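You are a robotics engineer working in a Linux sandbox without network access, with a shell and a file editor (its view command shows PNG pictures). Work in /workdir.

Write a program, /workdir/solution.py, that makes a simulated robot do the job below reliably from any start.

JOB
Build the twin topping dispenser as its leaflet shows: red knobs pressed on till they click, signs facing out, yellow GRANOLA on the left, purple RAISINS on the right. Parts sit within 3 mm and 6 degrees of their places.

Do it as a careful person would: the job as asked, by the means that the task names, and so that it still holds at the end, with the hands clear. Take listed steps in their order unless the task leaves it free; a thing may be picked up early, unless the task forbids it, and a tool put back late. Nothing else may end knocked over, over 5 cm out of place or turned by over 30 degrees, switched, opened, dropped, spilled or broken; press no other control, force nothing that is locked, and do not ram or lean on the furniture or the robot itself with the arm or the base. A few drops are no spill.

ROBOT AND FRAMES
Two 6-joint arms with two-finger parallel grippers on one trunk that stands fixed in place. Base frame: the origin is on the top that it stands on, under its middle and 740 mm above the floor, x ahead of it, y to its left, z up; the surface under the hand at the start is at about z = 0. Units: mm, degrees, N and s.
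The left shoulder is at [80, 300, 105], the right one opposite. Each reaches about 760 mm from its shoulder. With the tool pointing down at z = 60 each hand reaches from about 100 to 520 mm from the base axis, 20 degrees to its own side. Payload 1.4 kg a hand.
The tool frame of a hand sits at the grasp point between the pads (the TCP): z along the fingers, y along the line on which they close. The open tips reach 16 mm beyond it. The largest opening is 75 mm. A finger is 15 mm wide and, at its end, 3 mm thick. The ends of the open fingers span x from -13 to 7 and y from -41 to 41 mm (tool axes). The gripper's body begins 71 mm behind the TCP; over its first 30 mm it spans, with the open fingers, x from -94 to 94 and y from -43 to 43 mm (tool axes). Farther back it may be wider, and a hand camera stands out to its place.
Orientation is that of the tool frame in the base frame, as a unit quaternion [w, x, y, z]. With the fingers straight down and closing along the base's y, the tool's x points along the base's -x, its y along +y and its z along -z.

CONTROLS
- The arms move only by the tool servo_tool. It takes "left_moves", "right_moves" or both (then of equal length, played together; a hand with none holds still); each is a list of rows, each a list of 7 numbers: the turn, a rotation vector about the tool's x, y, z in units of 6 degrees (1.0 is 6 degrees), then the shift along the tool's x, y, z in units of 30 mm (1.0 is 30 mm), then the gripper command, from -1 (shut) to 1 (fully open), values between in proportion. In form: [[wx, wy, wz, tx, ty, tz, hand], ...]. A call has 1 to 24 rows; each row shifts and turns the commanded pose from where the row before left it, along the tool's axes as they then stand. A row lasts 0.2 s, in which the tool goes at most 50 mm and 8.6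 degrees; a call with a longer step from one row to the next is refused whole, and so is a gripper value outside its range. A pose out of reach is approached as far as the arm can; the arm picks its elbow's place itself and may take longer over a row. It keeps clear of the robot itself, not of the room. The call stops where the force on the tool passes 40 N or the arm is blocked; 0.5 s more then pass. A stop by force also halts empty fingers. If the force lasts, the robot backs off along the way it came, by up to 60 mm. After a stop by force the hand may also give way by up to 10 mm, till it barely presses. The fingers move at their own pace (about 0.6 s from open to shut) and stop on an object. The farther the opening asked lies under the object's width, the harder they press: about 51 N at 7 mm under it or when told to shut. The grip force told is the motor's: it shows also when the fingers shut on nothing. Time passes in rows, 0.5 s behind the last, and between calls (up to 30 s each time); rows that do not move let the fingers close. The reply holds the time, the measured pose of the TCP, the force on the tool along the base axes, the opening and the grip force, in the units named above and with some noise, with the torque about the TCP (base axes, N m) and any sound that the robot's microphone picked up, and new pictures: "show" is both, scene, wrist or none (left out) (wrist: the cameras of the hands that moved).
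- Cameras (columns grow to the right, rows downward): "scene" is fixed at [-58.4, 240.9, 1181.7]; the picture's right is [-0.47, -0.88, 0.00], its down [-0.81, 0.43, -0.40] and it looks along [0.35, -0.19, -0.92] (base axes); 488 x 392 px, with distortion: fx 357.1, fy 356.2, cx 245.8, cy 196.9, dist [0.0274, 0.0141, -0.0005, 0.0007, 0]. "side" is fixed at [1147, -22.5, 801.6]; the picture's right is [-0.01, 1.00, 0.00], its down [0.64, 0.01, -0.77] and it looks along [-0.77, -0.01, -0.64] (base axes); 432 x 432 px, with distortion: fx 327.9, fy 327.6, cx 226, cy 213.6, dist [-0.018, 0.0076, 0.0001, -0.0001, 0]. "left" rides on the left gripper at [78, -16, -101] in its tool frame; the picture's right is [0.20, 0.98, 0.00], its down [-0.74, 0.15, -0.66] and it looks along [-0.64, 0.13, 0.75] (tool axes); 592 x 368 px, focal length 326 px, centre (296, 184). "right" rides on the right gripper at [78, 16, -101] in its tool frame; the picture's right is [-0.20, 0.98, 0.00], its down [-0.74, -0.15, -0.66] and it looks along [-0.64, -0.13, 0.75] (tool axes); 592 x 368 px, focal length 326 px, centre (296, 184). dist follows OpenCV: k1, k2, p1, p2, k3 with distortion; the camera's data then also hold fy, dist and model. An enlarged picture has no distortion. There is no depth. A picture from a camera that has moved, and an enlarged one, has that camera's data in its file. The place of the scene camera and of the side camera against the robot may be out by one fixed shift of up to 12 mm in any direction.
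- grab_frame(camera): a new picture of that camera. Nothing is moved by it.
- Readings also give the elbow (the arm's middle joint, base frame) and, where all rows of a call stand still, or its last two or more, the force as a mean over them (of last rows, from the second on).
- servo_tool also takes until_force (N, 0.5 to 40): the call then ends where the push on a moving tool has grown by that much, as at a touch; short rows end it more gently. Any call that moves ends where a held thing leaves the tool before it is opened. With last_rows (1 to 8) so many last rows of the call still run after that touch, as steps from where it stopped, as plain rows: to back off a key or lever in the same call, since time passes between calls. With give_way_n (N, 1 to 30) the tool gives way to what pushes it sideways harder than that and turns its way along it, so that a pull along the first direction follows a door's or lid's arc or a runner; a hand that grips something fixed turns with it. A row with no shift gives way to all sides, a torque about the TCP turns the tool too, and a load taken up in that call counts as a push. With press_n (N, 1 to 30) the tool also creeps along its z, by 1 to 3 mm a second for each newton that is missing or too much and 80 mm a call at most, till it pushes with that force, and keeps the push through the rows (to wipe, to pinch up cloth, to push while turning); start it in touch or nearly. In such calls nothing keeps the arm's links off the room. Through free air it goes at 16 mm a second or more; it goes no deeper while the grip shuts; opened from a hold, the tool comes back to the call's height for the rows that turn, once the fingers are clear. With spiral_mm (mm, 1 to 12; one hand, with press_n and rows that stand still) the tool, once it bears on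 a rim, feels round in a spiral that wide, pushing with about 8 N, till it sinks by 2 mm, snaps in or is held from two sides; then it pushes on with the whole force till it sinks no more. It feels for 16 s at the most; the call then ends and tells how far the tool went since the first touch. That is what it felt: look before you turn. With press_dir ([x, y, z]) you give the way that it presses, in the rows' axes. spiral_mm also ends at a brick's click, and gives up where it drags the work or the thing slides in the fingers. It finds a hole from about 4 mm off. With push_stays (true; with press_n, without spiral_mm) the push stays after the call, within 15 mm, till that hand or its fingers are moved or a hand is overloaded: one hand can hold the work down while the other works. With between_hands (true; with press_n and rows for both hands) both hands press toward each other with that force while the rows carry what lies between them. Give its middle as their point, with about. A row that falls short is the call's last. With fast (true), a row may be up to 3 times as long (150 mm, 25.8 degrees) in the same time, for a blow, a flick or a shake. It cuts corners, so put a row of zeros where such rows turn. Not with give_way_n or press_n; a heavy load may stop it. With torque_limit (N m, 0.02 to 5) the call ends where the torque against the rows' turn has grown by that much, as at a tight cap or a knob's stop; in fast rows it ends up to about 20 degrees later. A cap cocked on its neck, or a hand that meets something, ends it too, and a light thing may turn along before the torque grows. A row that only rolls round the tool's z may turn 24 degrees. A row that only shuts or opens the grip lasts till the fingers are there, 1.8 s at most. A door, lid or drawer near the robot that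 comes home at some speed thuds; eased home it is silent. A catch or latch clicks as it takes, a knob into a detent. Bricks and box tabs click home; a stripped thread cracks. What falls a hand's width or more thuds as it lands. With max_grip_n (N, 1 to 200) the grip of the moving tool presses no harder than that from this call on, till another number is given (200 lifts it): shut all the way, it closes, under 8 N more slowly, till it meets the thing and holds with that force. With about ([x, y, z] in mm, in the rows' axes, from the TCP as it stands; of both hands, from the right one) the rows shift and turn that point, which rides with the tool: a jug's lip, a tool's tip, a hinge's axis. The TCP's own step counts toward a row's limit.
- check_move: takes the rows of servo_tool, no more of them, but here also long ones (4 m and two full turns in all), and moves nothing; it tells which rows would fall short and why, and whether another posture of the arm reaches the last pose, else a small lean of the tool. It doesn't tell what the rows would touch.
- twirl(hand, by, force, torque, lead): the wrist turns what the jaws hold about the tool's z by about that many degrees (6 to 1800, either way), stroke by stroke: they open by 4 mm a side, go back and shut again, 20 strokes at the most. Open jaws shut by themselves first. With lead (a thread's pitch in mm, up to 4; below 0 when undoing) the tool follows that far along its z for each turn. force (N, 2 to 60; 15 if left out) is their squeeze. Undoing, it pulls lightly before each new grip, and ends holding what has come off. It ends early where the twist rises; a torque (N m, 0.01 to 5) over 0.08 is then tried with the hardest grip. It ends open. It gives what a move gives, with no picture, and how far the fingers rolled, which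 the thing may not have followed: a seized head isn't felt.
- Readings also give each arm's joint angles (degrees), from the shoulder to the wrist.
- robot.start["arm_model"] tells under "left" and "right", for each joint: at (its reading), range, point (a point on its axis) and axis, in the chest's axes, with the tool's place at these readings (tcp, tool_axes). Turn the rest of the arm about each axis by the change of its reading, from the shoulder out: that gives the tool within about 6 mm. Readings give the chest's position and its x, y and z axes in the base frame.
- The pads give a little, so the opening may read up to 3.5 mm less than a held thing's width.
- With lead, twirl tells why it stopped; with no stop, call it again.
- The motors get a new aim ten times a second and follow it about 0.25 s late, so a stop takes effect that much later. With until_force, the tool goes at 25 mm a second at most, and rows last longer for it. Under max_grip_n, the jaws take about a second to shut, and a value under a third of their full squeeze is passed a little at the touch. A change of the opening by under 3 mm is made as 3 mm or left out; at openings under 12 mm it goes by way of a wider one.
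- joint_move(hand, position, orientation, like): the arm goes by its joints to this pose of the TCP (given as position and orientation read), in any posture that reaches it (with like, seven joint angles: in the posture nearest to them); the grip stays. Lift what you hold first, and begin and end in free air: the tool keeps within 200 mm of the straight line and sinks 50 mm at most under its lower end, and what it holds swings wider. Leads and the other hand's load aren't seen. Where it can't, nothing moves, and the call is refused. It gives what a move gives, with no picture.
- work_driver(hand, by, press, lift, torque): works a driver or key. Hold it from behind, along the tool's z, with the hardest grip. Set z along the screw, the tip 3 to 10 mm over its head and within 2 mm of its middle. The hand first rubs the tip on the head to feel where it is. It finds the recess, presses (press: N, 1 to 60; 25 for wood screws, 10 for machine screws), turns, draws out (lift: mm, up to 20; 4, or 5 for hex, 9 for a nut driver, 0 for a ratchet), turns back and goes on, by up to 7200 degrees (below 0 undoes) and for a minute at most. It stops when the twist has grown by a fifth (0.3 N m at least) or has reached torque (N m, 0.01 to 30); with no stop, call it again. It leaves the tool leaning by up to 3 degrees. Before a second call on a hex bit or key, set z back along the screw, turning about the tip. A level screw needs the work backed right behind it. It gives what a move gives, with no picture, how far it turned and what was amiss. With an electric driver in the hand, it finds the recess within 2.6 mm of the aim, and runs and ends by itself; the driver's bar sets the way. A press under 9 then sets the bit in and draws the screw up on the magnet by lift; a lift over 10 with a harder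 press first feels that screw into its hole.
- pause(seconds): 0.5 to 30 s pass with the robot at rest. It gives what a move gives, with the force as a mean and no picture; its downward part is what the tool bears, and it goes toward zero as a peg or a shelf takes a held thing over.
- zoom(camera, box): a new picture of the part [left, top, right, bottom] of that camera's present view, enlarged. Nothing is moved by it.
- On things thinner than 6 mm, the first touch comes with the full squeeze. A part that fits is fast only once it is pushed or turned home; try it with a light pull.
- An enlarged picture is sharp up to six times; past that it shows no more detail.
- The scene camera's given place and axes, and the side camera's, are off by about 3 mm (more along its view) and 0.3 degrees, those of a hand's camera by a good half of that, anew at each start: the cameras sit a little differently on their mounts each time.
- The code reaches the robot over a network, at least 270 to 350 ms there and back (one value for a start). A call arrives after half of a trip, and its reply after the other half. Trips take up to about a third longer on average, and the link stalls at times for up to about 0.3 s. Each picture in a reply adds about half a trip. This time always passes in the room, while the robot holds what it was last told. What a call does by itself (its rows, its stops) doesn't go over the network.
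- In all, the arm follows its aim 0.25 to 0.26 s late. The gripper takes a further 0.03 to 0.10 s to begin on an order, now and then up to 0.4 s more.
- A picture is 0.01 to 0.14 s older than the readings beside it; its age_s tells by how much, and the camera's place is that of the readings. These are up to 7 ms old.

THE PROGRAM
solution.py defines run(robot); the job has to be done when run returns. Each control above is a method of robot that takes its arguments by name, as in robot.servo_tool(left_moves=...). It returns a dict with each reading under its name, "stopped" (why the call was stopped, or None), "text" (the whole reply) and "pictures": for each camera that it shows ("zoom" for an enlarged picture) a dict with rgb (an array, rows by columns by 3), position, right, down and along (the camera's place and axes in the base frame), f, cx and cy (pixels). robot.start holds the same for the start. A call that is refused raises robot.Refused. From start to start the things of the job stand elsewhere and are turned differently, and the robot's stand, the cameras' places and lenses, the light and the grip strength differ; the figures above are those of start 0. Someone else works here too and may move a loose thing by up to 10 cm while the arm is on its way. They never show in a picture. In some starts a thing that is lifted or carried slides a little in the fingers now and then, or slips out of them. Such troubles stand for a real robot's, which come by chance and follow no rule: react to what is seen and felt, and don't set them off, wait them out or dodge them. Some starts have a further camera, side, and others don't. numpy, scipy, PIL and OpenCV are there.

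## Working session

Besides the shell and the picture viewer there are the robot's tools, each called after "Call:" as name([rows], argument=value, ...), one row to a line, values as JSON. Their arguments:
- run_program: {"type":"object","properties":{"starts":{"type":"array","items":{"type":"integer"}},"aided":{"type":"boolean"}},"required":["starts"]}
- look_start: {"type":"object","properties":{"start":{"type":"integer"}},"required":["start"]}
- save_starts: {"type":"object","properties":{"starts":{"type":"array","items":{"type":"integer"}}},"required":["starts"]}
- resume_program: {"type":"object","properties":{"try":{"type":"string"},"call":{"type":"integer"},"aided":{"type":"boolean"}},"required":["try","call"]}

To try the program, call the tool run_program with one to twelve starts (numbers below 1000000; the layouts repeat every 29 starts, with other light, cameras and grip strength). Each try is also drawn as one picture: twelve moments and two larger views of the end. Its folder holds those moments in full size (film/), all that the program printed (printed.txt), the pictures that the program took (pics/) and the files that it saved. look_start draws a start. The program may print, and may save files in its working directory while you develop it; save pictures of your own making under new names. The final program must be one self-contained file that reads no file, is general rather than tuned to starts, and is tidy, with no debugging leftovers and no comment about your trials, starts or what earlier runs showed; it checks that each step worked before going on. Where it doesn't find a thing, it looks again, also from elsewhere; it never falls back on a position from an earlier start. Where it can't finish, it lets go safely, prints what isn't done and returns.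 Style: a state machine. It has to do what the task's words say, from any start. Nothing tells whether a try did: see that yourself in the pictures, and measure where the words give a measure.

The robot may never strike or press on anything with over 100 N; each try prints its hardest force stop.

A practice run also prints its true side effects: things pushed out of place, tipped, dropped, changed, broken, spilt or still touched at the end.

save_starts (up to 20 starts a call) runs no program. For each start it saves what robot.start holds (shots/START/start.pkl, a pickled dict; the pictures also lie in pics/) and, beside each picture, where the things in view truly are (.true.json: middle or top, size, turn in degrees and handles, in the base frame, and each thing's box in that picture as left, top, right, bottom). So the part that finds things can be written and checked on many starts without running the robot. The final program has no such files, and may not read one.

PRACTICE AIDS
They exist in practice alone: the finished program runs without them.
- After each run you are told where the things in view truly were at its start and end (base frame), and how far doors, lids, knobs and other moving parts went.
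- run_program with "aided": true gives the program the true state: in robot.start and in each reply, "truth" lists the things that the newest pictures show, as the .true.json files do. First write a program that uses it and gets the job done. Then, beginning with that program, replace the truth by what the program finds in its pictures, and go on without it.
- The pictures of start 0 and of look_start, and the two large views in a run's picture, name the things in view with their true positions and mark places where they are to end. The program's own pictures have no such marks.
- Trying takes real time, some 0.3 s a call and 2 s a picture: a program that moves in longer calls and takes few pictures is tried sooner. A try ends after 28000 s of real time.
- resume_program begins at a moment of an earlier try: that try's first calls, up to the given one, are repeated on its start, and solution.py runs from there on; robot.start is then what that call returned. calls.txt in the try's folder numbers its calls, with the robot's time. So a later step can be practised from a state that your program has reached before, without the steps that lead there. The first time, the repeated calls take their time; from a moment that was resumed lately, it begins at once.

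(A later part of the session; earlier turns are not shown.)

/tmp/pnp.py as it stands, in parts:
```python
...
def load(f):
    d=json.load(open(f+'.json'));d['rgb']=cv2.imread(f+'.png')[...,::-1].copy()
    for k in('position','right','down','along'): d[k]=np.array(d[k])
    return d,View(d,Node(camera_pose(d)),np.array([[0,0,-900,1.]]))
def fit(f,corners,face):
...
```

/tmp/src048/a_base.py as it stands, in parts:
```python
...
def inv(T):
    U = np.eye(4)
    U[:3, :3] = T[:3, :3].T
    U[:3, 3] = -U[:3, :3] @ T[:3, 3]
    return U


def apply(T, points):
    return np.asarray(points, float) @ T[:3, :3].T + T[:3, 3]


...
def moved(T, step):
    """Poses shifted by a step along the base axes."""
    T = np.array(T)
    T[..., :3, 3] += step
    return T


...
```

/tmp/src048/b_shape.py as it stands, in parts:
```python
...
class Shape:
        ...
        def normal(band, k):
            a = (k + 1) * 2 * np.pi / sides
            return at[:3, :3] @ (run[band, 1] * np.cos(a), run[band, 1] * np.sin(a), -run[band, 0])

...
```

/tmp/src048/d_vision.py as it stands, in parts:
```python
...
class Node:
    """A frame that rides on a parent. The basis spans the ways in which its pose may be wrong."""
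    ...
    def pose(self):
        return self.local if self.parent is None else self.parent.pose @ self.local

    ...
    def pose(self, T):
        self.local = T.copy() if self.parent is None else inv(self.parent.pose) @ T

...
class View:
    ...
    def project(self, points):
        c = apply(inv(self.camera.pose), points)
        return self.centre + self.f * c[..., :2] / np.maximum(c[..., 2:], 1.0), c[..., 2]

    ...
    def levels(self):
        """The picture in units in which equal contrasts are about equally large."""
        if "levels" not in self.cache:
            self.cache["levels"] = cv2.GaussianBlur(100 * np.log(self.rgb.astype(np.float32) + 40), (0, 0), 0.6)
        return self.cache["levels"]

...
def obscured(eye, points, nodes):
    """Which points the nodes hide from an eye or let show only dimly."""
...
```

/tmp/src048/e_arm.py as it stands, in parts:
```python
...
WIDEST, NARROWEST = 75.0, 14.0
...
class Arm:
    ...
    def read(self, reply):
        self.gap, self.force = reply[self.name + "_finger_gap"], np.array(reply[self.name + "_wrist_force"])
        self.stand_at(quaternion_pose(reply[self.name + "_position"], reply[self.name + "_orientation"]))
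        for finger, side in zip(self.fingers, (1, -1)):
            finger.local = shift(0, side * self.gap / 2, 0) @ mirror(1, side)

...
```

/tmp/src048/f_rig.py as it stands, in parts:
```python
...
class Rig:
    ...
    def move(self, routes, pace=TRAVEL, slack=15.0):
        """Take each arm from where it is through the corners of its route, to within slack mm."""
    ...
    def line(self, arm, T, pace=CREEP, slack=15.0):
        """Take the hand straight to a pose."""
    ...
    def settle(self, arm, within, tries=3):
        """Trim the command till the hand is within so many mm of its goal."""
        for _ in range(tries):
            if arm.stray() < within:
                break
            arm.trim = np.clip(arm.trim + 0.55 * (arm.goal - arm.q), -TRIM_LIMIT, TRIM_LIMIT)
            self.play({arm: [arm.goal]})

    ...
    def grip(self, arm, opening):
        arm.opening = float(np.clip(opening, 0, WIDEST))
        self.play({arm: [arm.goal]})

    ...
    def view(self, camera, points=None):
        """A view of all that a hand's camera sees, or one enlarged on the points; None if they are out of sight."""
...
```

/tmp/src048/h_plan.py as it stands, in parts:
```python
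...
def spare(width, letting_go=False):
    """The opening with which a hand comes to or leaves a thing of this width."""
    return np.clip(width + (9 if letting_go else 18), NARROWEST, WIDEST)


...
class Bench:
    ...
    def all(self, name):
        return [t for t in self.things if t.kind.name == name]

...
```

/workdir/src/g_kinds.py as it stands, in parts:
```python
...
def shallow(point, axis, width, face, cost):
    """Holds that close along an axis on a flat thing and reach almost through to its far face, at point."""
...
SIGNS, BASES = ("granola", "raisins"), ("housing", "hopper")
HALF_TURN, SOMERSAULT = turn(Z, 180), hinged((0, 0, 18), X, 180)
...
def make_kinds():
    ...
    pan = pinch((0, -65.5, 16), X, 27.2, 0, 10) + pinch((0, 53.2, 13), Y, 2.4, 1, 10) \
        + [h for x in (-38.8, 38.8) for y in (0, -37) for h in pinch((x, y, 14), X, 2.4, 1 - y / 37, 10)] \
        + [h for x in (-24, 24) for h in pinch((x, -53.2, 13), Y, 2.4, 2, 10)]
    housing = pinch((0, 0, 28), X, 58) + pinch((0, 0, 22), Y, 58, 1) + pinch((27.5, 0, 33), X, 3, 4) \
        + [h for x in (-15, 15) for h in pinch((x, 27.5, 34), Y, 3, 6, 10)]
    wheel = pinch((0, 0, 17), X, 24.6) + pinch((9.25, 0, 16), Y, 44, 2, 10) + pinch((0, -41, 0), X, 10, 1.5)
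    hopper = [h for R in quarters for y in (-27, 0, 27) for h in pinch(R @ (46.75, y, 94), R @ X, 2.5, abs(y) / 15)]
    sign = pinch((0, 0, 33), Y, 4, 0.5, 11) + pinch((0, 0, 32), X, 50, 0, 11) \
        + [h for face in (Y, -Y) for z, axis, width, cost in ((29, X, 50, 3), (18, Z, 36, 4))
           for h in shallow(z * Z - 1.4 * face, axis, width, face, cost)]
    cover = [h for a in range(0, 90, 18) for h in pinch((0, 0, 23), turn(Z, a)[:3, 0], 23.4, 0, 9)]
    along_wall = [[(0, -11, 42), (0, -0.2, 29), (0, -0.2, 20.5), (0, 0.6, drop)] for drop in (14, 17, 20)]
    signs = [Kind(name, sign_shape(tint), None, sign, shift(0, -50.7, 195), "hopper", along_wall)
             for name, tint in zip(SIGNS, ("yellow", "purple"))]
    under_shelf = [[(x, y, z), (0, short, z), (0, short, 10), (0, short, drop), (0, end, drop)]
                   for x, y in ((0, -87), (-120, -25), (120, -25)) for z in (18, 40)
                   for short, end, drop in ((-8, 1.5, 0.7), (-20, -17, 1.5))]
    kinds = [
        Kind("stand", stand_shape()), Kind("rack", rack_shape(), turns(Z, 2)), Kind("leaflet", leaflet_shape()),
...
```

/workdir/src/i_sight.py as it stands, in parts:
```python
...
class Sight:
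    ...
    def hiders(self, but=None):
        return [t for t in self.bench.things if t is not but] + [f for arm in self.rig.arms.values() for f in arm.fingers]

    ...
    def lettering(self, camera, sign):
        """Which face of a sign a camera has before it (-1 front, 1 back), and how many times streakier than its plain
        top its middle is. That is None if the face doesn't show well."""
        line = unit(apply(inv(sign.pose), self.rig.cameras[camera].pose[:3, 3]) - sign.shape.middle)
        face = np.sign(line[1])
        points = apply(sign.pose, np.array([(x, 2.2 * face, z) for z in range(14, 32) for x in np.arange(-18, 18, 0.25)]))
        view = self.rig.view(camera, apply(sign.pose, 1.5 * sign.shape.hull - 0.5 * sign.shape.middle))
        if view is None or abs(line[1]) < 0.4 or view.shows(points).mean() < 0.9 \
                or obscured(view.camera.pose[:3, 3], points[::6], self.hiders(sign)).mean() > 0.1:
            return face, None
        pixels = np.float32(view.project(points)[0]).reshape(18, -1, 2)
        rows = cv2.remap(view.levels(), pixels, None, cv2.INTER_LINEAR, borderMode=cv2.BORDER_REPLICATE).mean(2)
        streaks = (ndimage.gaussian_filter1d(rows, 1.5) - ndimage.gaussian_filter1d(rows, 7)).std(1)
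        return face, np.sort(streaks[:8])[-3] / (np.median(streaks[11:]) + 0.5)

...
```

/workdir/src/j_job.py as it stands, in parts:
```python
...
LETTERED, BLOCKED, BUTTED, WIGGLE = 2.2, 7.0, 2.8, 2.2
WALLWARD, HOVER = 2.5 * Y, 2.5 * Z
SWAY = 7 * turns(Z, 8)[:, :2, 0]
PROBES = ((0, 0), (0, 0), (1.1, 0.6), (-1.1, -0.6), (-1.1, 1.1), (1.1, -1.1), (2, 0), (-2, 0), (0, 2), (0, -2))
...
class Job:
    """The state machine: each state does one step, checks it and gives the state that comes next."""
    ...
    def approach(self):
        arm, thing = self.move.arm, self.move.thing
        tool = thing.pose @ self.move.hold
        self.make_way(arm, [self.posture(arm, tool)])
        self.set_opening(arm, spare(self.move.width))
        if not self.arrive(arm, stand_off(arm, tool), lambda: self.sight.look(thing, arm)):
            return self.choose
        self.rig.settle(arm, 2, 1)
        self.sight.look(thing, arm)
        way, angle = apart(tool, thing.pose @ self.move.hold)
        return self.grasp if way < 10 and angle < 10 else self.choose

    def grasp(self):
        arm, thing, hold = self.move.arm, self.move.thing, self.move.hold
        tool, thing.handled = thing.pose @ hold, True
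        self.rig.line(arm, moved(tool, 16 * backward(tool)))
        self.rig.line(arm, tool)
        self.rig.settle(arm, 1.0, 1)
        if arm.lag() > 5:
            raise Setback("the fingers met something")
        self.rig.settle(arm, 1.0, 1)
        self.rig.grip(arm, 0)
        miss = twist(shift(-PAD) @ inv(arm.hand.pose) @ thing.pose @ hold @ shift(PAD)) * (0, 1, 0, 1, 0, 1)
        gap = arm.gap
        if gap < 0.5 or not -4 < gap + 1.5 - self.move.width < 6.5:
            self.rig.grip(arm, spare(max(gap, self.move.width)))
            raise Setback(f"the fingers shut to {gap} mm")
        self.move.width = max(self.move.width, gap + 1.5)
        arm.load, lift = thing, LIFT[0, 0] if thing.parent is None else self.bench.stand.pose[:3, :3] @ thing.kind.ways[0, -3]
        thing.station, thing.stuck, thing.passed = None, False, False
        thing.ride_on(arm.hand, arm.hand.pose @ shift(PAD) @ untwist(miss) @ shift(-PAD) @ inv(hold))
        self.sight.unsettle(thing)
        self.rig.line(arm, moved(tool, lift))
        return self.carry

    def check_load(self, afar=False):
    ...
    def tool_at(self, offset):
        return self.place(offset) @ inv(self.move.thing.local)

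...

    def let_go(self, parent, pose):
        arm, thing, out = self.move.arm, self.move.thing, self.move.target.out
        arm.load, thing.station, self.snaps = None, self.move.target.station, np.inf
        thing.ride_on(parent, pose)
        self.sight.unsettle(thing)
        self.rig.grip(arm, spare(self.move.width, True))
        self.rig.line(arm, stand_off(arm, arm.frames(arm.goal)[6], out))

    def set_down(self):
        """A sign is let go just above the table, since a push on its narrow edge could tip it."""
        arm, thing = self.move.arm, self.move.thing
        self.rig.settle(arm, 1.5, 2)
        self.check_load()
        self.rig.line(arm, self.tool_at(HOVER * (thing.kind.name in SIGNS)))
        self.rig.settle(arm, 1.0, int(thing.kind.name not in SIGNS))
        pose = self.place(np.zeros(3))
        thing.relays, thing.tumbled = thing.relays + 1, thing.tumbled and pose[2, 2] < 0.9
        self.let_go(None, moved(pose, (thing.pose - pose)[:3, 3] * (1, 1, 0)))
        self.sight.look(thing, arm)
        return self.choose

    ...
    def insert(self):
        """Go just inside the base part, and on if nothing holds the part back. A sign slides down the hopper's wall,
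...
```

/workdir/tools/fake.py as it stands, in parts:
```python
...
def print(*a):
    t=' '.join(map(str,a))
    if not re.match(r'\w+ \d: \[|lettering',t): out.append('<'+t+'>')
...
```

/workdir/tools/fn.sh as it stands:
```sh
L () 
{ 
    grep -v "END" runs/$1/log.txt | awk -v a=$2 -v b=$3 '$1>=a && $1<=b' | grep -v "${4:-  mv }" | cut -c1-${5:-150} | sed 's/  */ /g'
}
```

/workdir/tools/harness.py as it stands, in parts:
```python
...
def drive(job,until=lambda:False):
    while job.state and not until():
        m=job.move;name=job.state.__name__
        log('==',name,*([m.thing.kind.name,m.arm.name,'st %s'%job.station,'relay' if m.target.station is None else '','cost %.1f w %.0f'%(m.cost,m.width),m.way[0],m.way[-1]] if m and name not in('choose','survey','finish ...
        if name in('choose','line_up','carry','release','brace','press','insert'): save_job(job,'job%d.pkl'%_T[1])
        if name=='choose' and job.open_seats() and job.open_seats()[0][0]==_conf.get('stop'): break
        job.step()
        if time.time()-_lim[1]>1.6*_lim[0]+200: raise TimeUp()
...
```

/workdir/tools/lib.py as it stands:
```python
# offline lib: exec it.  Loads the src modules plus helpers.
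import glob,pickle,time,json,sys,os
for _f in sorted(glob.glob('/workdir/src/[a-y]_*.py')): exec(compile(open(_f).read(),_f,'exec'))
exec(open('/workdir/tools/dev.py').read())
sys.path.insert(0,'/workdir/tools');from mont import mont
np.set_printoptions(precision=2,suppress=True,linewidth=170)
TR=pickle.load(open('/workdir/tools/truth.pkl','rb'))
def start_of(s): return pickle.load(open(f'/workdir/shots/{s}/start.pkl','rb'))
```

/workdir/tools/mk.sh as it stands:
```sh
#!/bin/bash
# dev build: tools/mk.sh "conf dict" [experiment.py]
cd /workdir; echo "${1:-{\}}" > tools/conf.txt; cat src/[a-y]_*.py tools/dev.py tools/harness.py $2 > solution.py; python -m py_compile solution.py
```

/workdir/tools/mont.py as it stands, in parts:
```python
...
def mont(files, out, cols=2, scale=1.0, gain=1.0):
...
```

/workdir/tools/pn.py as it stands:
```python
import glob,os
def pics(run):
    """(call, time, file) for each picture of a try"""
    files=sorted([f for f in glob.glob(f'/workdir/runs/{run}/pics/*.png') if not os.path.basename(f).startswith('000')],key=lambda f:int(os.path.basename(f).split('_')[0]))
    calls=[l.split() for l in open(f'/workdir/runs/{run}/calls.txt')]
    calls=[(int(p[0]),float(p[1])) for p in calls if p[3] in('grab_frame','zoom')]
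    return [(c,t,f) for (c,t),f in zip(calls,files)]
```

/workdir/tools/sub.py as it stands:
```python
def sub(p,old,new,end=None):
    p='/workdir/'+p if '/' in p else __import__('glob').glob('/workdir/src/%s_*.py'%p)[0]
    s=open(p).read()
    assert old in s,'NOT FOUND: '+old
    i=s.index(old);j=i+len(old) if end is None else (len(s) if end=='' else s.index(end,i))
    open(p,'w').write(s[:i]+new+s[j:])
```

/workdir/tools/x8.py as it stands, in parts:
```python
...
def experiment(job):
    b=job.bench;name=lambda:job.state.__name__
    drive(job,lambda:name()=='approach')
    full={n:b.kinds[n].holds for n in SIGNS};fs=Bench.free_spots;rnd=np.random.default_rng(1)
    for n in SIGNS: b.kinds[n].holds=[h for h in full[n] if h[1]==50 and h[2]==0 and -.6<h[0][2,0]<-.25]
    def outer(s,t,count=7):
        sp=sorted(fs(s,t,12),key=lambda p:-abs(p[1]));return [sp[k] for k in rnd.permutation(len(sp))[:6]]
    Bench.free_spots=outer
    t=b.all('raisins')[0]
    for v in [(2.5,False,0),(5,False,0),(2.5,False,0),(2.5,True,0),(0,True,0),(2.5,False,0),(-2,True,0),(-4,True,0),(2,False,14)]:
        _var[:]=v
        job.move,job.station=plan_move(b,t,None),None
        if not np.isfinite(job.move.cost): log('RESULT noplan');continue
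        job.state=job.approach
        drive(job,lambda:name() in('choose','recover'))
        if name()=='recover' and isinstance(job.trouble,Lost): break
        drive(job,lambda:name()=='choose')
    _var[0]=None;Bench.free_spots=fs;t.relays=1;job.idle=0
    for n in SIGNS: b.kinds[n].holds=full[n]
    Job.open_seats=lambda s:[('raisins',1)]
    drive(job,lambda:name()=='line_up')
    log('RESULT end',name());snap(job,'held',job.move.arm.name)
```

```bash
cd /workdir; for s in 146 147 117 118 104 0; do echo "--- $s"; grep -E "RESULT|PRINT|LETTER|RECON|CRASH|== set_down|== line_up" runs/049_start$s/log.txt | grep -v "RESULT noplan" | cut -c1-200; done
```

```text
--- 146
  82.9 c24 PRINT TURNED hopper [ 605.1 -656.5   52.9] [ 0.0 -2.5 -8.7 -6.7]
 134.8 c48   LETTER (np.float64(1.0), np.float32(24.51385)) yaw 90 true None
 141.0 c51   LETTER (np.float64(-1.0), np.float32(24.835257)) yaw -90 true None
 158.0 c55 PRINT approach: the left arm doesn't reach
 249.5 c85 == set_down raisins right st 1 relay cost 16.4 w 50 [ 0.0  0.0 20.0] [0.0 0.0 0.0] cpu 80
 290.9 c108 RESULT end line_up
--- 147
  87.2 c29 PRINT TURNED hopper [ 531.3 -553.8   53.0] [  0.0  -5.7 -12.6  -7.6]
 128.9 c45   LETTER (np.float64(-1.0), np.float32(17.212376)) yaw -90 true None
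 132.5 c48   LETTER (np.float64(-1.0), np.float32(24.692719)) yaw -90 true None
 161.4 c63 == set_down raisins right st None relay cost 0.0 w 50 [ 0.0  0.0 20.0] [0.0 0.0 0.0] cpu 37
 169.4 c71 RESULT [2.5, False, 0] STOOD 0.84 pre [-0.2  0.6 -0.3  0.4 -0.1  3.7] after [ 0.4 -0.2  0.3  3.2 -0.2 -1.6] at [ 200.0 -520.0    0.0] hold [ 0.0  0.3 -1.0]
 185.9 c85 == set_down raisins right st None relay cost 0.0 w 50 [ 0.0  0.0 20.0] [0.0 0.0 0.0] cpu 40
 193.2 c92 RESULT [5, False, 0] FELL 0.20 pre [-0.7  0.5  0.1 -1.2  0.6  3.9] after [ 1.0  0.6 -3.3 -1.3  6.8  4.8] at [ 200.0 -520.0    0.0] hold [-0.0  0.3 -1.0]
 193.2 c92 PRINT set_down: the raisins isn't where it was
 220.1 c108   RECON raisins [ 194.8 -508.5    2.0] yaw -139 tilt 90 flat 42 TRUE?
 226.9 c112   LETTER (np.float64(1.0), np.float32(0.2921864)) yaw -139 true None
 290.1 c129 == set_down raisins right st 1 relay cost 83.8 w 50 [ 0.0  0.0 20.0] [0.0 0.0 0.0] cpu 95
 350.5 c153 == set_down cover right st None relay cost 0.0 w 24 [ 0.0  0.0 20.0] [0.0 0.0 0.0] cpu 127
 393.0 c167 PRINT approach: the raisins isn't where it was
 419.6 c183   RECON raisins [ 463.8 -441.4    2.0] yaw -44 tilt 90 flat 50 TRUE?
 426.4 c187   LETTER (np.float64(1.0), np.float32(0.30537757)) yaw -44 true None
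 500.9 c207 == set_down raisins right st 1 relay cost 63.7 w 50 [ 0.0  0.0 20.0] [0.0 0.0 0.0] cpu 197
 556.8 c226 PRINT grasp: the fingers shut to 0.0 mm
 592.2 c244   RECON raisins [203.6  52.3   2.0] yaw -90 tilt 90 flat 24 TRUE?
 599.5 c248   LETTER (np.float64(1.0), np.float32(0.37493494)) yaw -91 true None
 645.7 c263 == set_down chute left st None relay cost 0.0 w 57 [ 0.0  0.0 20.0] [0.0 0.0 0.0] cpu 262
 732.6 c295 == set_down raisins right st 1 relay cost 24.1 w 50 [ 0.0  0.0 20.0] [0.0 0.0 0.0] cpu 295
 769.6 c317 RESULT end line_up
--- 117
 119.7 c40 PRINT TURNED pan [ 365.7 -671.2   10.6] [  0.0 -13.0]
 124.2 c42 PRINT confirm: the knob isn't where it was
 168.8 c63   LETTER (np.float64(-1.0), np.float32(20.184927)) yaw -89 true None
 177.1 c66   LETTER (np.float64(1.0), np.float32(24.285208)) yaw 90 true None
 177.1 c68 PRINT approach: the left arm doesn't reach
 289.4 c109   RECON raisins [184.9 -17.6   2.0] yaw 30 tilt 90 flat 27 TRUE?
 296.5 c113   LETTER (np.float64(1.0), np.float32(0.27865505)) yaw 27 true None
 355.0 c128 == set_down raisins right st 1 relay cost 28.9 w 50 [ 0.0  0.0 20.0] [0.0 0.0 0.0] cpu 104
 427.4 c153 == set_down raisins right st 1 relay cost 20.2 w 50 [ 0.0  0.0 20.0] [0.0 0.0 0.0] cpu 133
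 470.3 c177 RESULT end line_up
--- 118
  60.5 c20 PRINT TURNED hopper [ 525.5 -561.1   53.1] [ 0.0 -2.6 -9.8 -5.4]
 187.0 c64   LETTER (np.float64(-1.0), np.float32(19.803411)) yaw -90 true None
 191.2 c67   LETTER (np.float64(-1.0), np.float32(18.889418)) yaw -91 true None
 221.0 c83 == set_down raisins right st None relay cost 0.0 w 50 [ 0.0  0.0 20.0] [0.0 0.0 0.0] cpu 53
 222.0 c86 PRINT set_down: the right arm doesn't reach
 259.5 c104 == set_down raisins right st None relay cost 0.0 w 50 [ 0.0  0.0 20.0] [0.0 0.0 0.0] cpu 59
 266.3 c111 RESULT [2.5, False, 0] STOOD 0.86 pre [ 0.8  0.2  0.4 -1.4  2.2  3.2] after [ 0.5 -0.3  0.9  1.1  1.9 -1.2] at [ 200.0 -560.0    0.0] hold [-0.0  0.3 -1.0]
 291.1 c126 == set_down raisins right st None relay cost 0.0 w 51 [ 0.0  0.0 20.0] [0.0 0.0 0.0] cpu 63
 297.0 c132 RESULT [5, False, 0] STOOD 0.85 pre [-0.1 -0.1  0.3 -0.5 -0.2  3.9] after [ 0.4  0.2 -0.1  0.5  0.3 -1.4] at [ 180.0 -140.0    0.0] hold [-0.0  0.3 -1.0]
 337.8 c152 == set_down raisins left st None relay cost 0.2 w 50 [ 0.0  0.0 20.0] [0.0 0.0 0.0] cpu 67
 345.1 c159 RESULT [2.5, False, 0] STOOD 0.80 pre [-0.1 -0.0  0.1 -0.5 -1.6  3.3] after [-0.5 -0.1  0.1  1.1 -0.8 -1.3] at [ 180.0 -140.0    0.0] hold [-0.0 -0.3 -1.0]
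 361.9 c173 == set_down raisins left st None relay cost 0.0 w 50 [ 0.0  0.0 20.0] [0.0 0.0 0.0] cpu 70
 369.2 c180 RESULT [2.5, True, 0] STOOD 0.79 pre [ 0.3 -0.1  0.1  0.5  0.3  3.0] after [ 0.3 -0.0  0.3  0.8  1.3 -0.9] at [ 180.0 -140.0    0.0] hold [-0.0 -0.3 -1.0]
 389.1 c195 == set_down raisins left st None relay cost 0.0 w 51 [ 0.0  0.0 20.0] [0.0 0.0 0.0] cpu 73
 398.5 c204 RESULT [0, True, 0] STOOD 0.80 pre [ 0.3 -0.1  0.1  0.5  0.3  0.4] after [-0.5  0.0 -0.9 -0.4 -0.0 -0.5] at [140.0  40.0   0.0] hold [ 0.0 -0.3 -0.9]
 432.2 c225 == set_down raisins right st None relay cost 0.0 w 50 [ 0.0  0.0 20.0] [0.0 0.0 0.0] cpu 76
 437.9 c231 RESULT [2.5, False, 0] STOOD 0.83 pre [-0.9  0.2  0.2 -1.9 -2.4  1.5] after [ 0.3  0.1  0.5  0.2 -2.2 -0.6] at [140.0  40.0   0.0] hold [-0.0  0.3 -1.0]
 457.0 c245 == set_down raisins right st None relay cost 0.0 w 51 [ 0.0  0.0 20.0] [0.0 0.0 0.0] cpu 79
 463.7 c252 RESULT [-2, True, 0] STOOD 0.85 pre [-0.1  0.0  0.2  0.4  0.5 -0.9] after [ 0.5  0.2  0.5 -1.4  0.0 -1.1] at [260.0   0.0   0.0] hold [ 0.0  0.3 -1.0]
 478.4 c264 == set_down raisins right st None relay cost 0.0 w 50 [ 0.0  0.0 20.0] [0.0 0.0 0.0] cpu 82
 485.9 c271 RESULT [-4, True, 0] STOOD 0.85 pre [ 0.0  0.0 -0.2  0.3  2.2 -0.8] after [ 0.6  0.2  0.1 -1.2  1.9 -0.8] at [260.0   0.0   0.0] hold [-0.0  0.3 -1.0]
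 506.8 c287 == set_down raisins right st None relay cost 0.0 w 50 [ 0.0  0.0 20.0] [0.0 0.0 0.0] cpu 84
 515.4 c294 RESULT [2, False, 14] FELL 0.27 pre [13.0  0.1  0.0 -1.4  1.6  1.2] after [ 1.3 -1.1  2.4 -0.3  6.3  4.1] at [ 180.0 -140.0    0.0] hold [-0.0  0.3 -1.0]
 515.4 c294 PRINT set_down: the raisins isn't where it was
 553.6 c313   RECON raisins [ 162.5 -199.4    2.0] yaw -40 tilt 90 flat 4 TRUE?
 562.0 c318   LETTER (np.float64(1.0), np.float32(0.31782073)) yaw -40 true None
 627.6 c337 == set_down chute left st None relay cost 0.0 w 57 [ 0.0  0.0 20.0] [0.0 0.0 0.0] cpu 124
 704.5 c366 == set_down raisins left st 1 relay cost 73.7 w 50 [ 0.0  0.0 20.0] [0.0 0.0 0.0] cpu 158
 764.3 c388 == set_down raisins left st 1 relay cost 54.5 w 51 [ 0.0  0.0 20.0] [0.0 0.0 0.0] cpu 192
--- 104
 136.1 c50 PRINT confirm: the raisins isn't where it was
 191.3 c71   LETTER (np.float64(-1.0), np.float32(8.484303)) yaw -106 true None
 194.8 c76   LETTER (np.float64(-1.0), np.float32(12.268812)) yaw -106 true None
 249.9 c98 == set_down raisins right st None relay cost 0.5 w 50 [ 0.0  0.0 20.0] [0.0 0.0 0.0] cpu 47
 257.1 c105 RESULT [2.5, False, 0] STOOD 0.80 pre [-0.1  0.5 -0.1 -1.9  1.2  2.6] after [ 0.9 -0.1  0.3 -1.8  0.6 -1.1] at [ 340.0 -180.0    0.0] hold [-0.0  0.5 -0.8]
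 279.6 c118 == set_down raisins right st None relay cost 0.0 w 50 [ 0.0  0.0 20.0] [0.0 0.0 0.0] cpu 51
 286.3 c124 RESULT [5, False, 0] STOOD 0.81 pre [-0.3  0.3 -0.2 -1.4  0.9  5.2] after [ 0.3  0.1  0.1  2.3  0.8 -0.8] at [140.0 100.0   0.0] hold [-0.0  0.3 -1.0]
 302.6 c136 == set_down raisins right st None relay cost 0.0 w 50 [ 0.0  0.0 20.0] [0.0 0.0 0.0] cpu 54
 311.1 c144 RESULT [2.5, False, 0] STOOD 0.81 pre [-0.1  0.2  0.1 -1.5  1.4  4.7] after [ 0.3  0.1 -0.0  1.2  1.4 -0.4] at [140.0 100.0   0.0] hold [-0.0  0.4 -0.9]
 334.9 c159 == set_down raisins right st None relay cost 0.0 w 50 [ 0.0  0.0 20.0] [0.0 0.0 0.0] cpu 57
 342.2 c166 RESULT [2.5, True, 0] STOOD 0.80 pre [ 0.0  0.1 -0.4  0.4 -0.2  2.6] after [ 0.9 -0.2 -1.1  2.0 -0.7 -1.1] at [ 420.0 -340.0    0.0] hold [-0.0  0.4 -0.9]
 357.2 c178 == set_down raisins right st None relay cost 0.0 w 50 [ 0.0  0.0 20.0] [0.0 0.0 0.0] cpu 60
 363.2 c184 RESULT [0, True, 0] STOOD 0.81 pre [-3.6  0.6 -0.3 -0.5  0.4  0.2] after [ 0.9 -0.2 -0.6  0.1  1.3 -0.7] at [ 420.0 -340.0    0.0] hold [ 0.0  0.5 -0.9]
 382.4 c197 == set_down raisins right st None relay cost 0.0 w 50 [ 0.0  0.0 20.0] [0.0 0.0 0.0] cpu 63
 389.1 c203 RESULT [2.5, False, 0] STOOD 0.80 pre [-1.1  0.2  0.1 -0.9  0.8  2.2] after [ 0.3 -0.0  0.1  0.7  0.3 -0.7] at [ 400.0 -100.0    0.0] hold [-0.0  0.4 -0.9]
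 404.8 c215 == set_down raisins right st None relay cost 0.0 w 50 [ 0.0  0.0 20.0] [0.0 0.0 0.0] cpu 66
 412.4 c222 RESULT [-2, True, 0] STOOD 0.82 pre [-0.5 -0.2 -0.1 -0.5  1.1 -0.7] after [ 0.3 -0.0 -0.1  0.6  0.6 -0.5] at [ 400.0 -100.0    0.0] hold [-0.0  0.4 -0.9]
 431.5 c235 == set_down raisins right st None relay cost 0.0 w 50 [ 0.0  0.0 20.0] [0.0 0.0 0.0] cpu 69
 438.9 c242 RESULT [-4, True, 0] STOOD 0.79 pre [-5.2 -0.0  0.1  0.9  0.2 -0.2] after [ 0.8 -0.4  0.1  1.2  1.2 -0.8] at [ 420.0 -340.0    0.0] hold [-0.0  0.4 -0.9]
 456.5 c256 == set_down raisins right st None relay cost 0.0 w 50 [ 0.0  0.0 20.0] [0.0 0.0 0.0] cpu 71
 464.8 c262 RESULT [2, False, 14] FELL 0.34 pre [11.7  0.3 -0.2  0.7 -0.3  2.1] after [-1.2 -0.3  2.4  0.0  0.8  7.3] at [ 420.0 -340.0    0.0] hold [ 0.0  0.4 -0.9]
 464.8 c262 PRINT set_down: the raisins isn't where it was
 497.1 c278   RECON raisins [ 406.5 -342.1    2.0] yaw -86 tilt 90 flat 63 TRUE?
 504.8 c282   LETTER (np.float64(1.0), np.float32(0.46781945)) yaw -86 true None
 543.1 c300 RESULT end line_up
--- 0
 145.7 c51   LETTER (np.float64(-1.0), np.float32(11.95507)) yaw -102 true None
 148.8 c54   LETTER (np.float64(-1.0), np.float32(13.742737)) yaw -102 true None
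 148.8 c56 PRINT approach: the left arm doesn't reach
 226.5 c91 RESULT end line_up
```

```bash
cd /workdir; . tools/fn.sh; awk '$1>=185.9 && $1<=193.3' runs/049_start147/log.txt | cut -c1-150; echo; awk '$1>=500 && $1<=557' runs/049_start147/log.txt | grep -v "TEXT" | cut -c1-140; echo; awk '$1>=200 && $1<=290' runs/049_start117/log.txt | grep -v " mv \|TEXT" | cut -c1-140; python - <<'E'
import sys,json; sys.path.insert(0,'/workdir/tools')
from pn import pics; from mont import mont
fs=[]
for r,t0,t1 in (('049_start147',185,193.5),('049_start147',500,557),('049_start147',732,745),('049_start117',240,266),('049_start117',427,438)):
    fs+=[f for c,t,f in pics(r) if t0<t<t1 and 'zoom' not in f]
fs+=[f'/workdir/runs/049_start{s}/held.png' for s in (147,117,104)]
print(len(fs));mont(fs,'/workdir/v/a.png',5,0.55,1.3)
E
```

```text
 185.9 c85    mv r n1 lag [ 0.1  0.3  0.0 -0.5  0.9  1.2] F [-1.0  0.3  0.8] gap 49.0
 185.9 c85 == set_down raisins right st None relay cost 0.0 w 50 [ 0.0  0.0 20.0] [0.0 0.0 0.0] cpu 40
 186.9 c86    mv r n1 lag [-0.1  0.3 -0.2 -0.8  0.0  0.3] F [ 0.4  0.6 -0.5] gap 49.0
 186.9 c87   look15 ri 0.2s d [-0.1  0.0  0.0 -0.0  0.0 -0.0] *54/0.74 
 189.2 c88    mv r n4 lag [-0.5  0.2 -0.2 -1.1 -0.4  0.7] F [ 0.3 -0.6 -0.2] gap 49.0
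 191.3 c90    mv r n1 lag [-0.2  0.1  0.1 -0.7 -0.6  0.6] F [ 0.0 -1.6 -0.4] gap 59.1
 193.2 c91    mv r n5 lag [-0.1  0.0  0.2  0.2 -0.1 -0.0] F [ 0.7  0.2 -0.8] gap 59.1
 193.2 c92 RESULT [5, False, 0] FELL 0.20 pre [-0.7  0.5  0.1 -1.2  0.6  3.9] after [ 1.0  0.6 -3.3 -1.3  6.8  4.8] at [ 200.0 -520.0    0.0] hold [-0
 193.2 c92 PRINT set_down: the raisins isn't where it was
 193.2 c92 == recover raisins right st None relay cost 0.0 w 50 [ 0.0  0.0 20.0] [0.0 0.0 0.0] cpu 41
 193.2 c92   FORGET raisins [ 201.2 -519.4   18.0]
 193.2 c92 == survey cpu 41

 500.9 c207    mv r n8 lag [-0.1 -0.2  0.0  0.3  0.5 -1.0] F [ 0.3 -2.3  1.1] gap 48.4
 500.9 c207 == set_down raisins right st 1 relay cost 63.7 w 50 [ 0.0  0.0 20.0] [0.0 0.0 0.0] cpu 197
 500.9 c208   look44 ri 0.2s d [ 0.1  0.0 -0.1 -0.0 -0.1  0.0] *41/0.85 
 503.1 c209    mv r n4 lag [ 0.2 -0.1 -0.1 -0.1 -0.2  1.2] F [-0.6  3.3 -0.5] gap 48.4
 504.7 c210    mv r n1 lag [ 0.2 -0.1  0.0  0.3  0.1  1.2] F [0.0 0.8 0.0] gap 59.4
 506.5 c211    mv r n5 lag [-0.1  0.1 -0.0 -0.3 -0.1  2.3] F [ 0.6  0.0 -0.7] gap 59.4
 506.5 c212   look45 ri 0.2s d [ 0.0  0.6  0.0  0.2 -0.0 -0.0] *48/0.80 
 506.5 c212 == choose cpu 197
 506.5 c214 == approach raisins right st 1 relay cost 28.7 w 50 [ 0.0  0.0 20.0] [0.0 0.0 0.0] cpu 223
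 543.7 c216    mv r n38 lag [ 0.2  0.3  0.0 -0.3  2.6  0.7] F [ 0.8 -2.1 -1.5] gap 68.6
 543.7 c217   look46 ri 0.2s d [ 0.0 -0.0  0.0 -0.1 -0.0  0.1] *0/0.00 sta 202/0.55
 543.7 c218   look47 ri+sc 0.2s d [ 0.0 -0.0 -0.0 -0.4 -0.0  0.2] *49/0.65 sta 202/0.54
 547.6 c219    mv r n8 lag [ 0.0 -0.2 -0.1  1.7 -0.6  0.2] F [0.1 0.4 0.5] gap 68.6
 547.6 c220   look48 ri 0.2s d [ 0.0  0.1 -0.0 -0.1 -0.0  0.1] *52/0.61 sta 111/0.56
 547.6 c220 == grasp raisins right st 1 relay cost 28.7 w 50 [ 0.0  0.0 20.0] [0.0 0.0 0.0] cpu 225
 550.0 c221    mv r n4 lag [ 0.1 -0.0  0.1  0.8 -1.4 -1.3] F [-0.5  0.5  0.1] gap 68.6
 551.6 c222    mv r n4 lag [ 0.0 -0.2  0.2 -0.4 -1.0 -1.2] F [0.3 0.7 1.4] gap 68.6
 552.6 c223    mv r n1 lag [ 0.1  0.1 -0.2  1.0  0.1  0.4] F [ 0.5 -2.4 -0.2] gap 68.6
 553.8 c224    mv r n1 lag [-0.3 -0.0  0.2 -0.9 -1.7 -2.6] F [-1.2  4.9  0.7] gap 68.6
 555.3 c225    mv r n1 lag [-0.4  0.3  0.1 -0.1 -2.1 -2.8] F [-0.1 -0.5  0.2] gap 0.0
 556.8 c226    mv r n1 lag [-0.8  0.5  0.1 -1.5 -3.5 -2.6] F [0.3 0.2 1.8] gap 68.3
 556.8 c226 PRINT grasp: the fingers shut to 0.0 mm
 556.8 c226 == recover raisins right st 1 relay cost 28.7 w 50 [ 0.0  0.0 20.0] [0.0 0.0 0.0] cpu 225

 200.9 c76 == choose cpu 46
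 200.9 c78 == approach raisins right st 1 relay cost 16.4 w 50 [ 0.0  0.0 20.0] [0.0 0.0 0.0] cpu 61
 229.6 c81   look11 ri 0.2s d [0.0 0.0 0.0 0.0 0.0 0.0] *0/0.00 
 229.6 c82   look12 ri+sc 0.2s d [ 0.0  0.0  0.1  0.0 -0.1 -0.0] *12/0.83 sta 27/0.47
 235.2 c85   look13 ri 0.2s d [ 0.0 -0.0  0.0  0.0 -0.1 -0.0] *40/0.73 
 235.2 c85 == grasp raisins right st 1 relay cost 16.4 w 50 [ 0.0  0.0 20.0] [0.0 0.0 0.0] cpu 62
 244.9 c91 == carry raisins right st 1 relay cost 16.4 w 50 [ 0.0  0.0 20.0] [0.0 0.0 0.0] cpu 62
 244.9 c92   CHANGE [-3.0 -0.6 -0.7  0.8  2.0 -2.6]
 244.9 c92   look14 ri 0.2s d [-3.0  0.6  0.7 -0.7 -0.8  1.3] *51/0.66 lea 57/0.31 whe 55/0.36
 244.9 c93   CHANGE [-7.9 -0.5 -0.3  0.6  1.5 -5.5]
 244.9 c93   look15 ri+si 0.3s d [ 0.2 -0.0 -0.0  0.0  2.2  0.8] *67/0.57 sta 97/0.55 rac 228/0.29
 244.9 c93 == lay_aside raisins right st 1 relay cost 16.4 w 50 [ 0.0  0.0 20.0] [0.0 0.0 0.0] cpu 65
 256.9 c95   FORGET raisins [180.4  -1.7  19.3]
 259.9 c97 == survey cpu 66
 271.4 c105   ADD raisins [184.8 -19.3   2.0] 1.50 
 271.4 c105 == choose cpu 69
 271.4 c105 == confirm cpu 69
 289.4 c109   PROPPED look16 raisins 0.0s
 289.4 c109   RECON raisins [184.9 -17.6   2.0] yaw 30 tilt 90 flat 27 TRUE?
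 289.4 c110   look17 ri 0.2s d [ 0.0 -2.5 -0.0  0.4 -0.0  0.4] *54/0.79 
 289.4 c110   proof rai 54/0.79
 289.4 c110   CONVINCES raisins True 0.79
 289.4 c110 == choose cpu 72
 289.4 c110 == read_signs cpu 72
16
```

View /workdir/v/a.png

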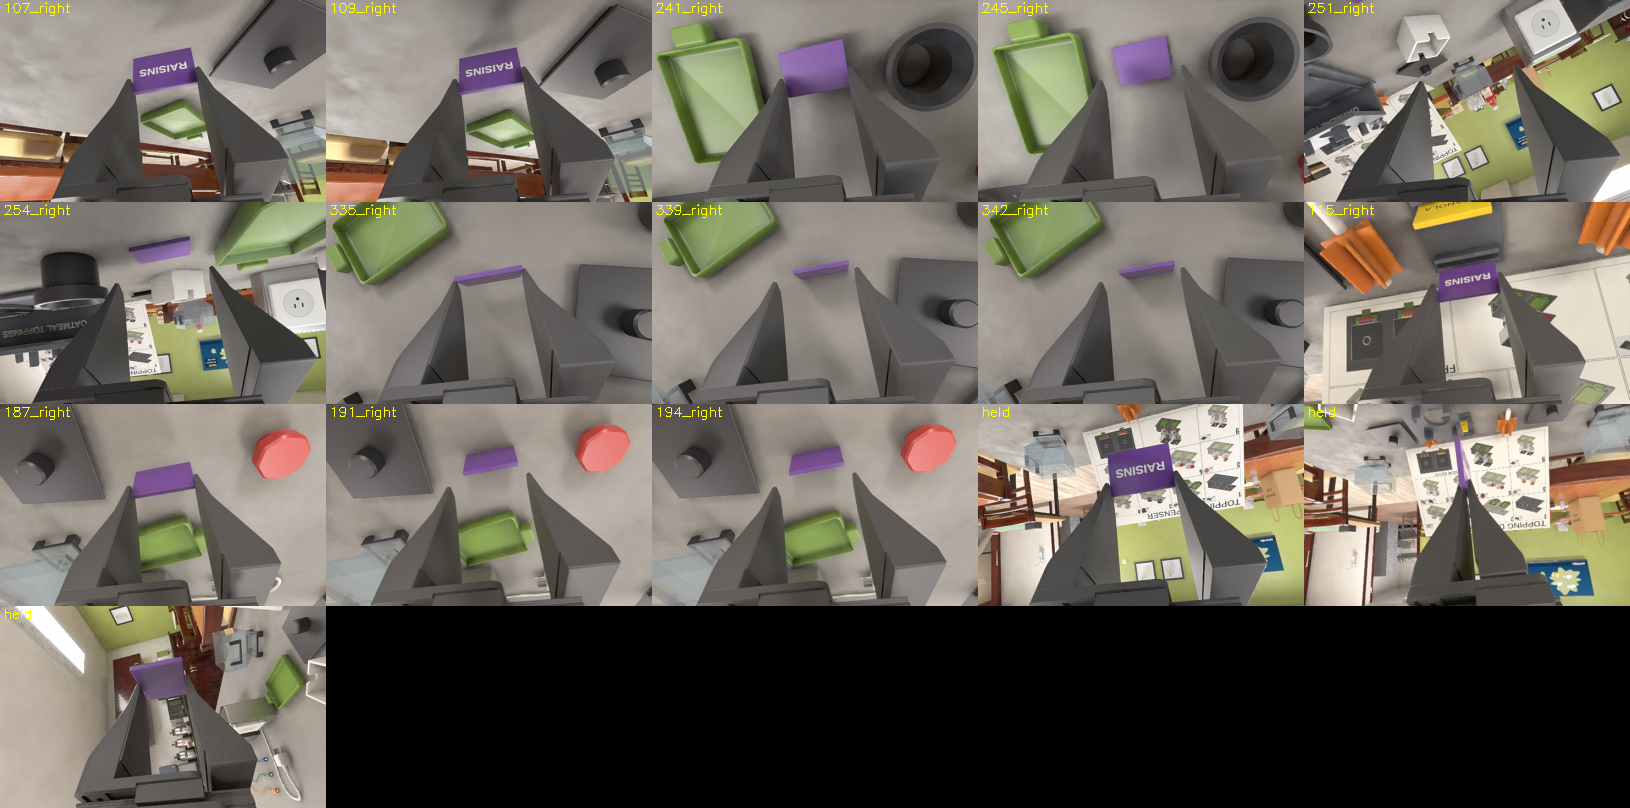

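```bash
cd /workdir; python - <<'E'
exec(open('/workdir/tools/sub.py').read())
sub('g','''        + [h for face in (Y, -Y) for z, axis, width, cost in ((29, X, 50, 3), (18, Z, 36, 4))
           for h in shallow(z * Z - 1.4 * face, axis, width, face, cost)]
''','''        + [h for face in (Y, -Y) for h in shallow(29 * Z - 1.4 * face, X, 50, face, 3)]
''')
sub('i','''obscured(view.camera.pose[:3, 3], points[::6], self.hiders(sign)).mean() > 0.1:''',
 '''obscured(view.camera.pose[:3, 3], points, self.hiders(sign)).reshape(18, -1).any(1).sum() > 1:''')
sub('j','''        """A sign is let go just above the table, since a push on its narrow edge could tip it."""
        arm, thing = self.move.arm, self.move.thing
        self.rig.settle(arm, 1.5, 2)
        self.check_load()
        self.rig.line(arm, self.tool_at(HOVER * (thing.kind.name in SIGNS)))
        self.rig.settle(arm, 1.0, int(thing.kind.name not in SIGNS))
''','''        arm, thing = self.move.arm, self.move.thing
        self.rig.settle(arm, 1.5, 2)
        self.check_load()
        self.rig.line(arm, self.tool_at(TABLEWARD * (thing.kind.name in SIGNS)))
        self.rig.settle(arm, 1.0, 1)
''')
sub('j','WALLWARD, HOVER = 2.5 * Y, 2.5 * Z\n','WALLWARD, TABLEWARD = 2.5 * Y, -1.0 * Z\n')
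sub('j','''    def let_go(self, parent, pose):
        arm, thing, out = self.move.arm, self.move.thing, self.move.target.out
''','''    def let_go(self, parent, pose):
        """A sign on the table tips easily, so the fingers first ease off and then open wide."""
        arm, thing, out = self.move.arm, self.move.thing, self.move.target.out
''')
sub('j','''        self.rig.grip(arm, spare(self.move.width, True))
        self.rig.line(arm, stand_off''','''        tippy = parent is None and thing.kind.name in SIGNS
        for opening in (arm.gap + 2.5, spare(self.move.width)) if tippy else [spare(self.move.width, True)]:
            self.rig.grip(arm, opening)
        self.rig.line(arm, stand_off''')
sub('j','''        tool, thing.handled = thing.pose @ hold, True
''','''        tool, thing.handled = moved(thing.pose @ hold, TABLEWARD * (thing.kind.name in SIGNS and thing.tumbled)), True
''')
E
cat > /tmp/let.py <<'E'
exec(open('/tmp/pnp.py').read().split('for run,a,b')[0])
P=fit('runs/048_start146/pics/1138_right',[(366,25),(424,111),(365,143),(310,71)],1)
d,v=load('runs/048_start146/pics/1139_zoom')
job=Job(type('R',(),dict(start=start_of(1)))());arm=job.rig.arms['right']
T=v.camera.pose@inv(arm.camera.local)
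fingers=[Node(T@f.local,shape=f.shape) for f in arm.fingers]
for Q in (P,P@SOMERSAULT@HALF_TURN):
    points = apply(Q, np.array([(x, 2.2, z) for z in range(14, 32) for x in np.arange(-18, 18, 0.25)]))
    o=obscured(v.camera.pose[:3,3],points,fingers)
    pixels = np.float32(v.project(points)[0]).reshape(18, -1, 2)
    rows = cv2.remap(v.levels(), pixels, None, cv2.INTER_LINEAR, borderMode=cv2.BORDER_REPLICATE).mean(2)
    s = (ndimage.gaussian_filter1d(rows, 1.5) - ndimage.gaussian_filter1d(rows, 7)).std(1)
    print(o[::6].mean(),o.reshape(18,-1).any(1).sum(),np.sort(s[:8])[-3] / (np.median(s[11:]) + 0.5),s.round(1))
E
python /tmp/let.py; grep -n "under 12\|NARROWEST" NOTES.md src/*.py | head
```

```text
art146/pics/1138_right support 0.79 pos [ 297.2 -548.2    5.8] y [-0.03 -0.    1.  ] z [-0.72  0.69 -0.02]
0.037037037037037035 7 2.9564118 [3.  2.9 2.  1.  0.2 0.2 0.2 0.2 0.2 0.2 0.2 0.2 0.2 0.1 0.2 0.2 0.2 0.2]
0.10185185185185185 14 2.1698112 [0.2 0.2 0.2 0.2 0.2 1.5 1.9 2.8 3.  2.8 2.6 0.2 0.2 0.2 0.2 0.2 0.2 0.2]
src/e_arm.py:9:WIDEST, NARROWEST = 75.0, 14.0
src/g_kinds.py:21:        x, y, z, r = carry(tool, both_fingers(NARROWEST)).T
src/h_plan.py:54:    return np.clip(width + (9 if letting_go else 18), NARROWEST, WIDEST)
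src/h_plan.py:348:                           np.where(widths[index] > 0, widths[index], NARROWEST)[:, None])
src/j_job.py:697:        self.set_opening(arm, NARROWEST)
```

```bash
cd /workdir; python - <<'E'
exec(open('/workdir/tools/sub.py').read())
sub('j','''"""A sign on the table tips easily, so the fingers first ease off and then open wide."""''','''"""A sign that is stood on the table by its ends tips easily, so the fingers first ease off and then open wide."""''')
sub('j','tippy = parent is None and thing.kind.name in SIGNS\n','tippy = parent is None and thing.kind.name in SIGNS and arm.gap > NARROWEST\n')
s=open('/workdir/tools/x8.py').read()
s=s.replace("""    for n in SIGNS: b.kinds[n].holds=[h for h in full[n] if h[1]==50 and h[2]==0 and -.6<h[0][2,0]<-.25]
""","")
s=s.replace("[(2.5,False,0),(5,False,0),(2.5,False,0),(2.5,True,0),(0,True,0),(2.5,False,0),(-2,True,0),(-4,True,0),(2,False,14)]","[(-1,True,0)]*9+[(2,False,14)]")
s=s.replace("""        job.state=job.approach
""","""        job.state=job.approach
        for n in SIGNS: b.kinds[n].holds=[h for h in full[n] if h[1]==50 and h[2]==0 and -.6<h[0][2,0]<-.25]
""")
s=s.replace("t=b.all('raisins')[0]","t=b.all('granola')[0]").replace("[('raisins',1)]","[('granola',0)]").replace("rnd.permutation(len(sp))[:6]","np.argsort(np.arange(len(sp))+rnd.normal(0,3,len(sp)))[:5]")
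s=s.replace("    drive(job,lambda:name()=='line_up')","    if name()=='approach': job.state=job.choose\n    drive(job,lambda:name()=='line_up')")
open('/workdir/tools/x8.py','w').write(s)
E
tools/mk.sh "dict(tmax=520,skip=('pan','chute','housing','wheel','knob','hopper','cover'))" tools/x8.py
```

```text
(no output)
```

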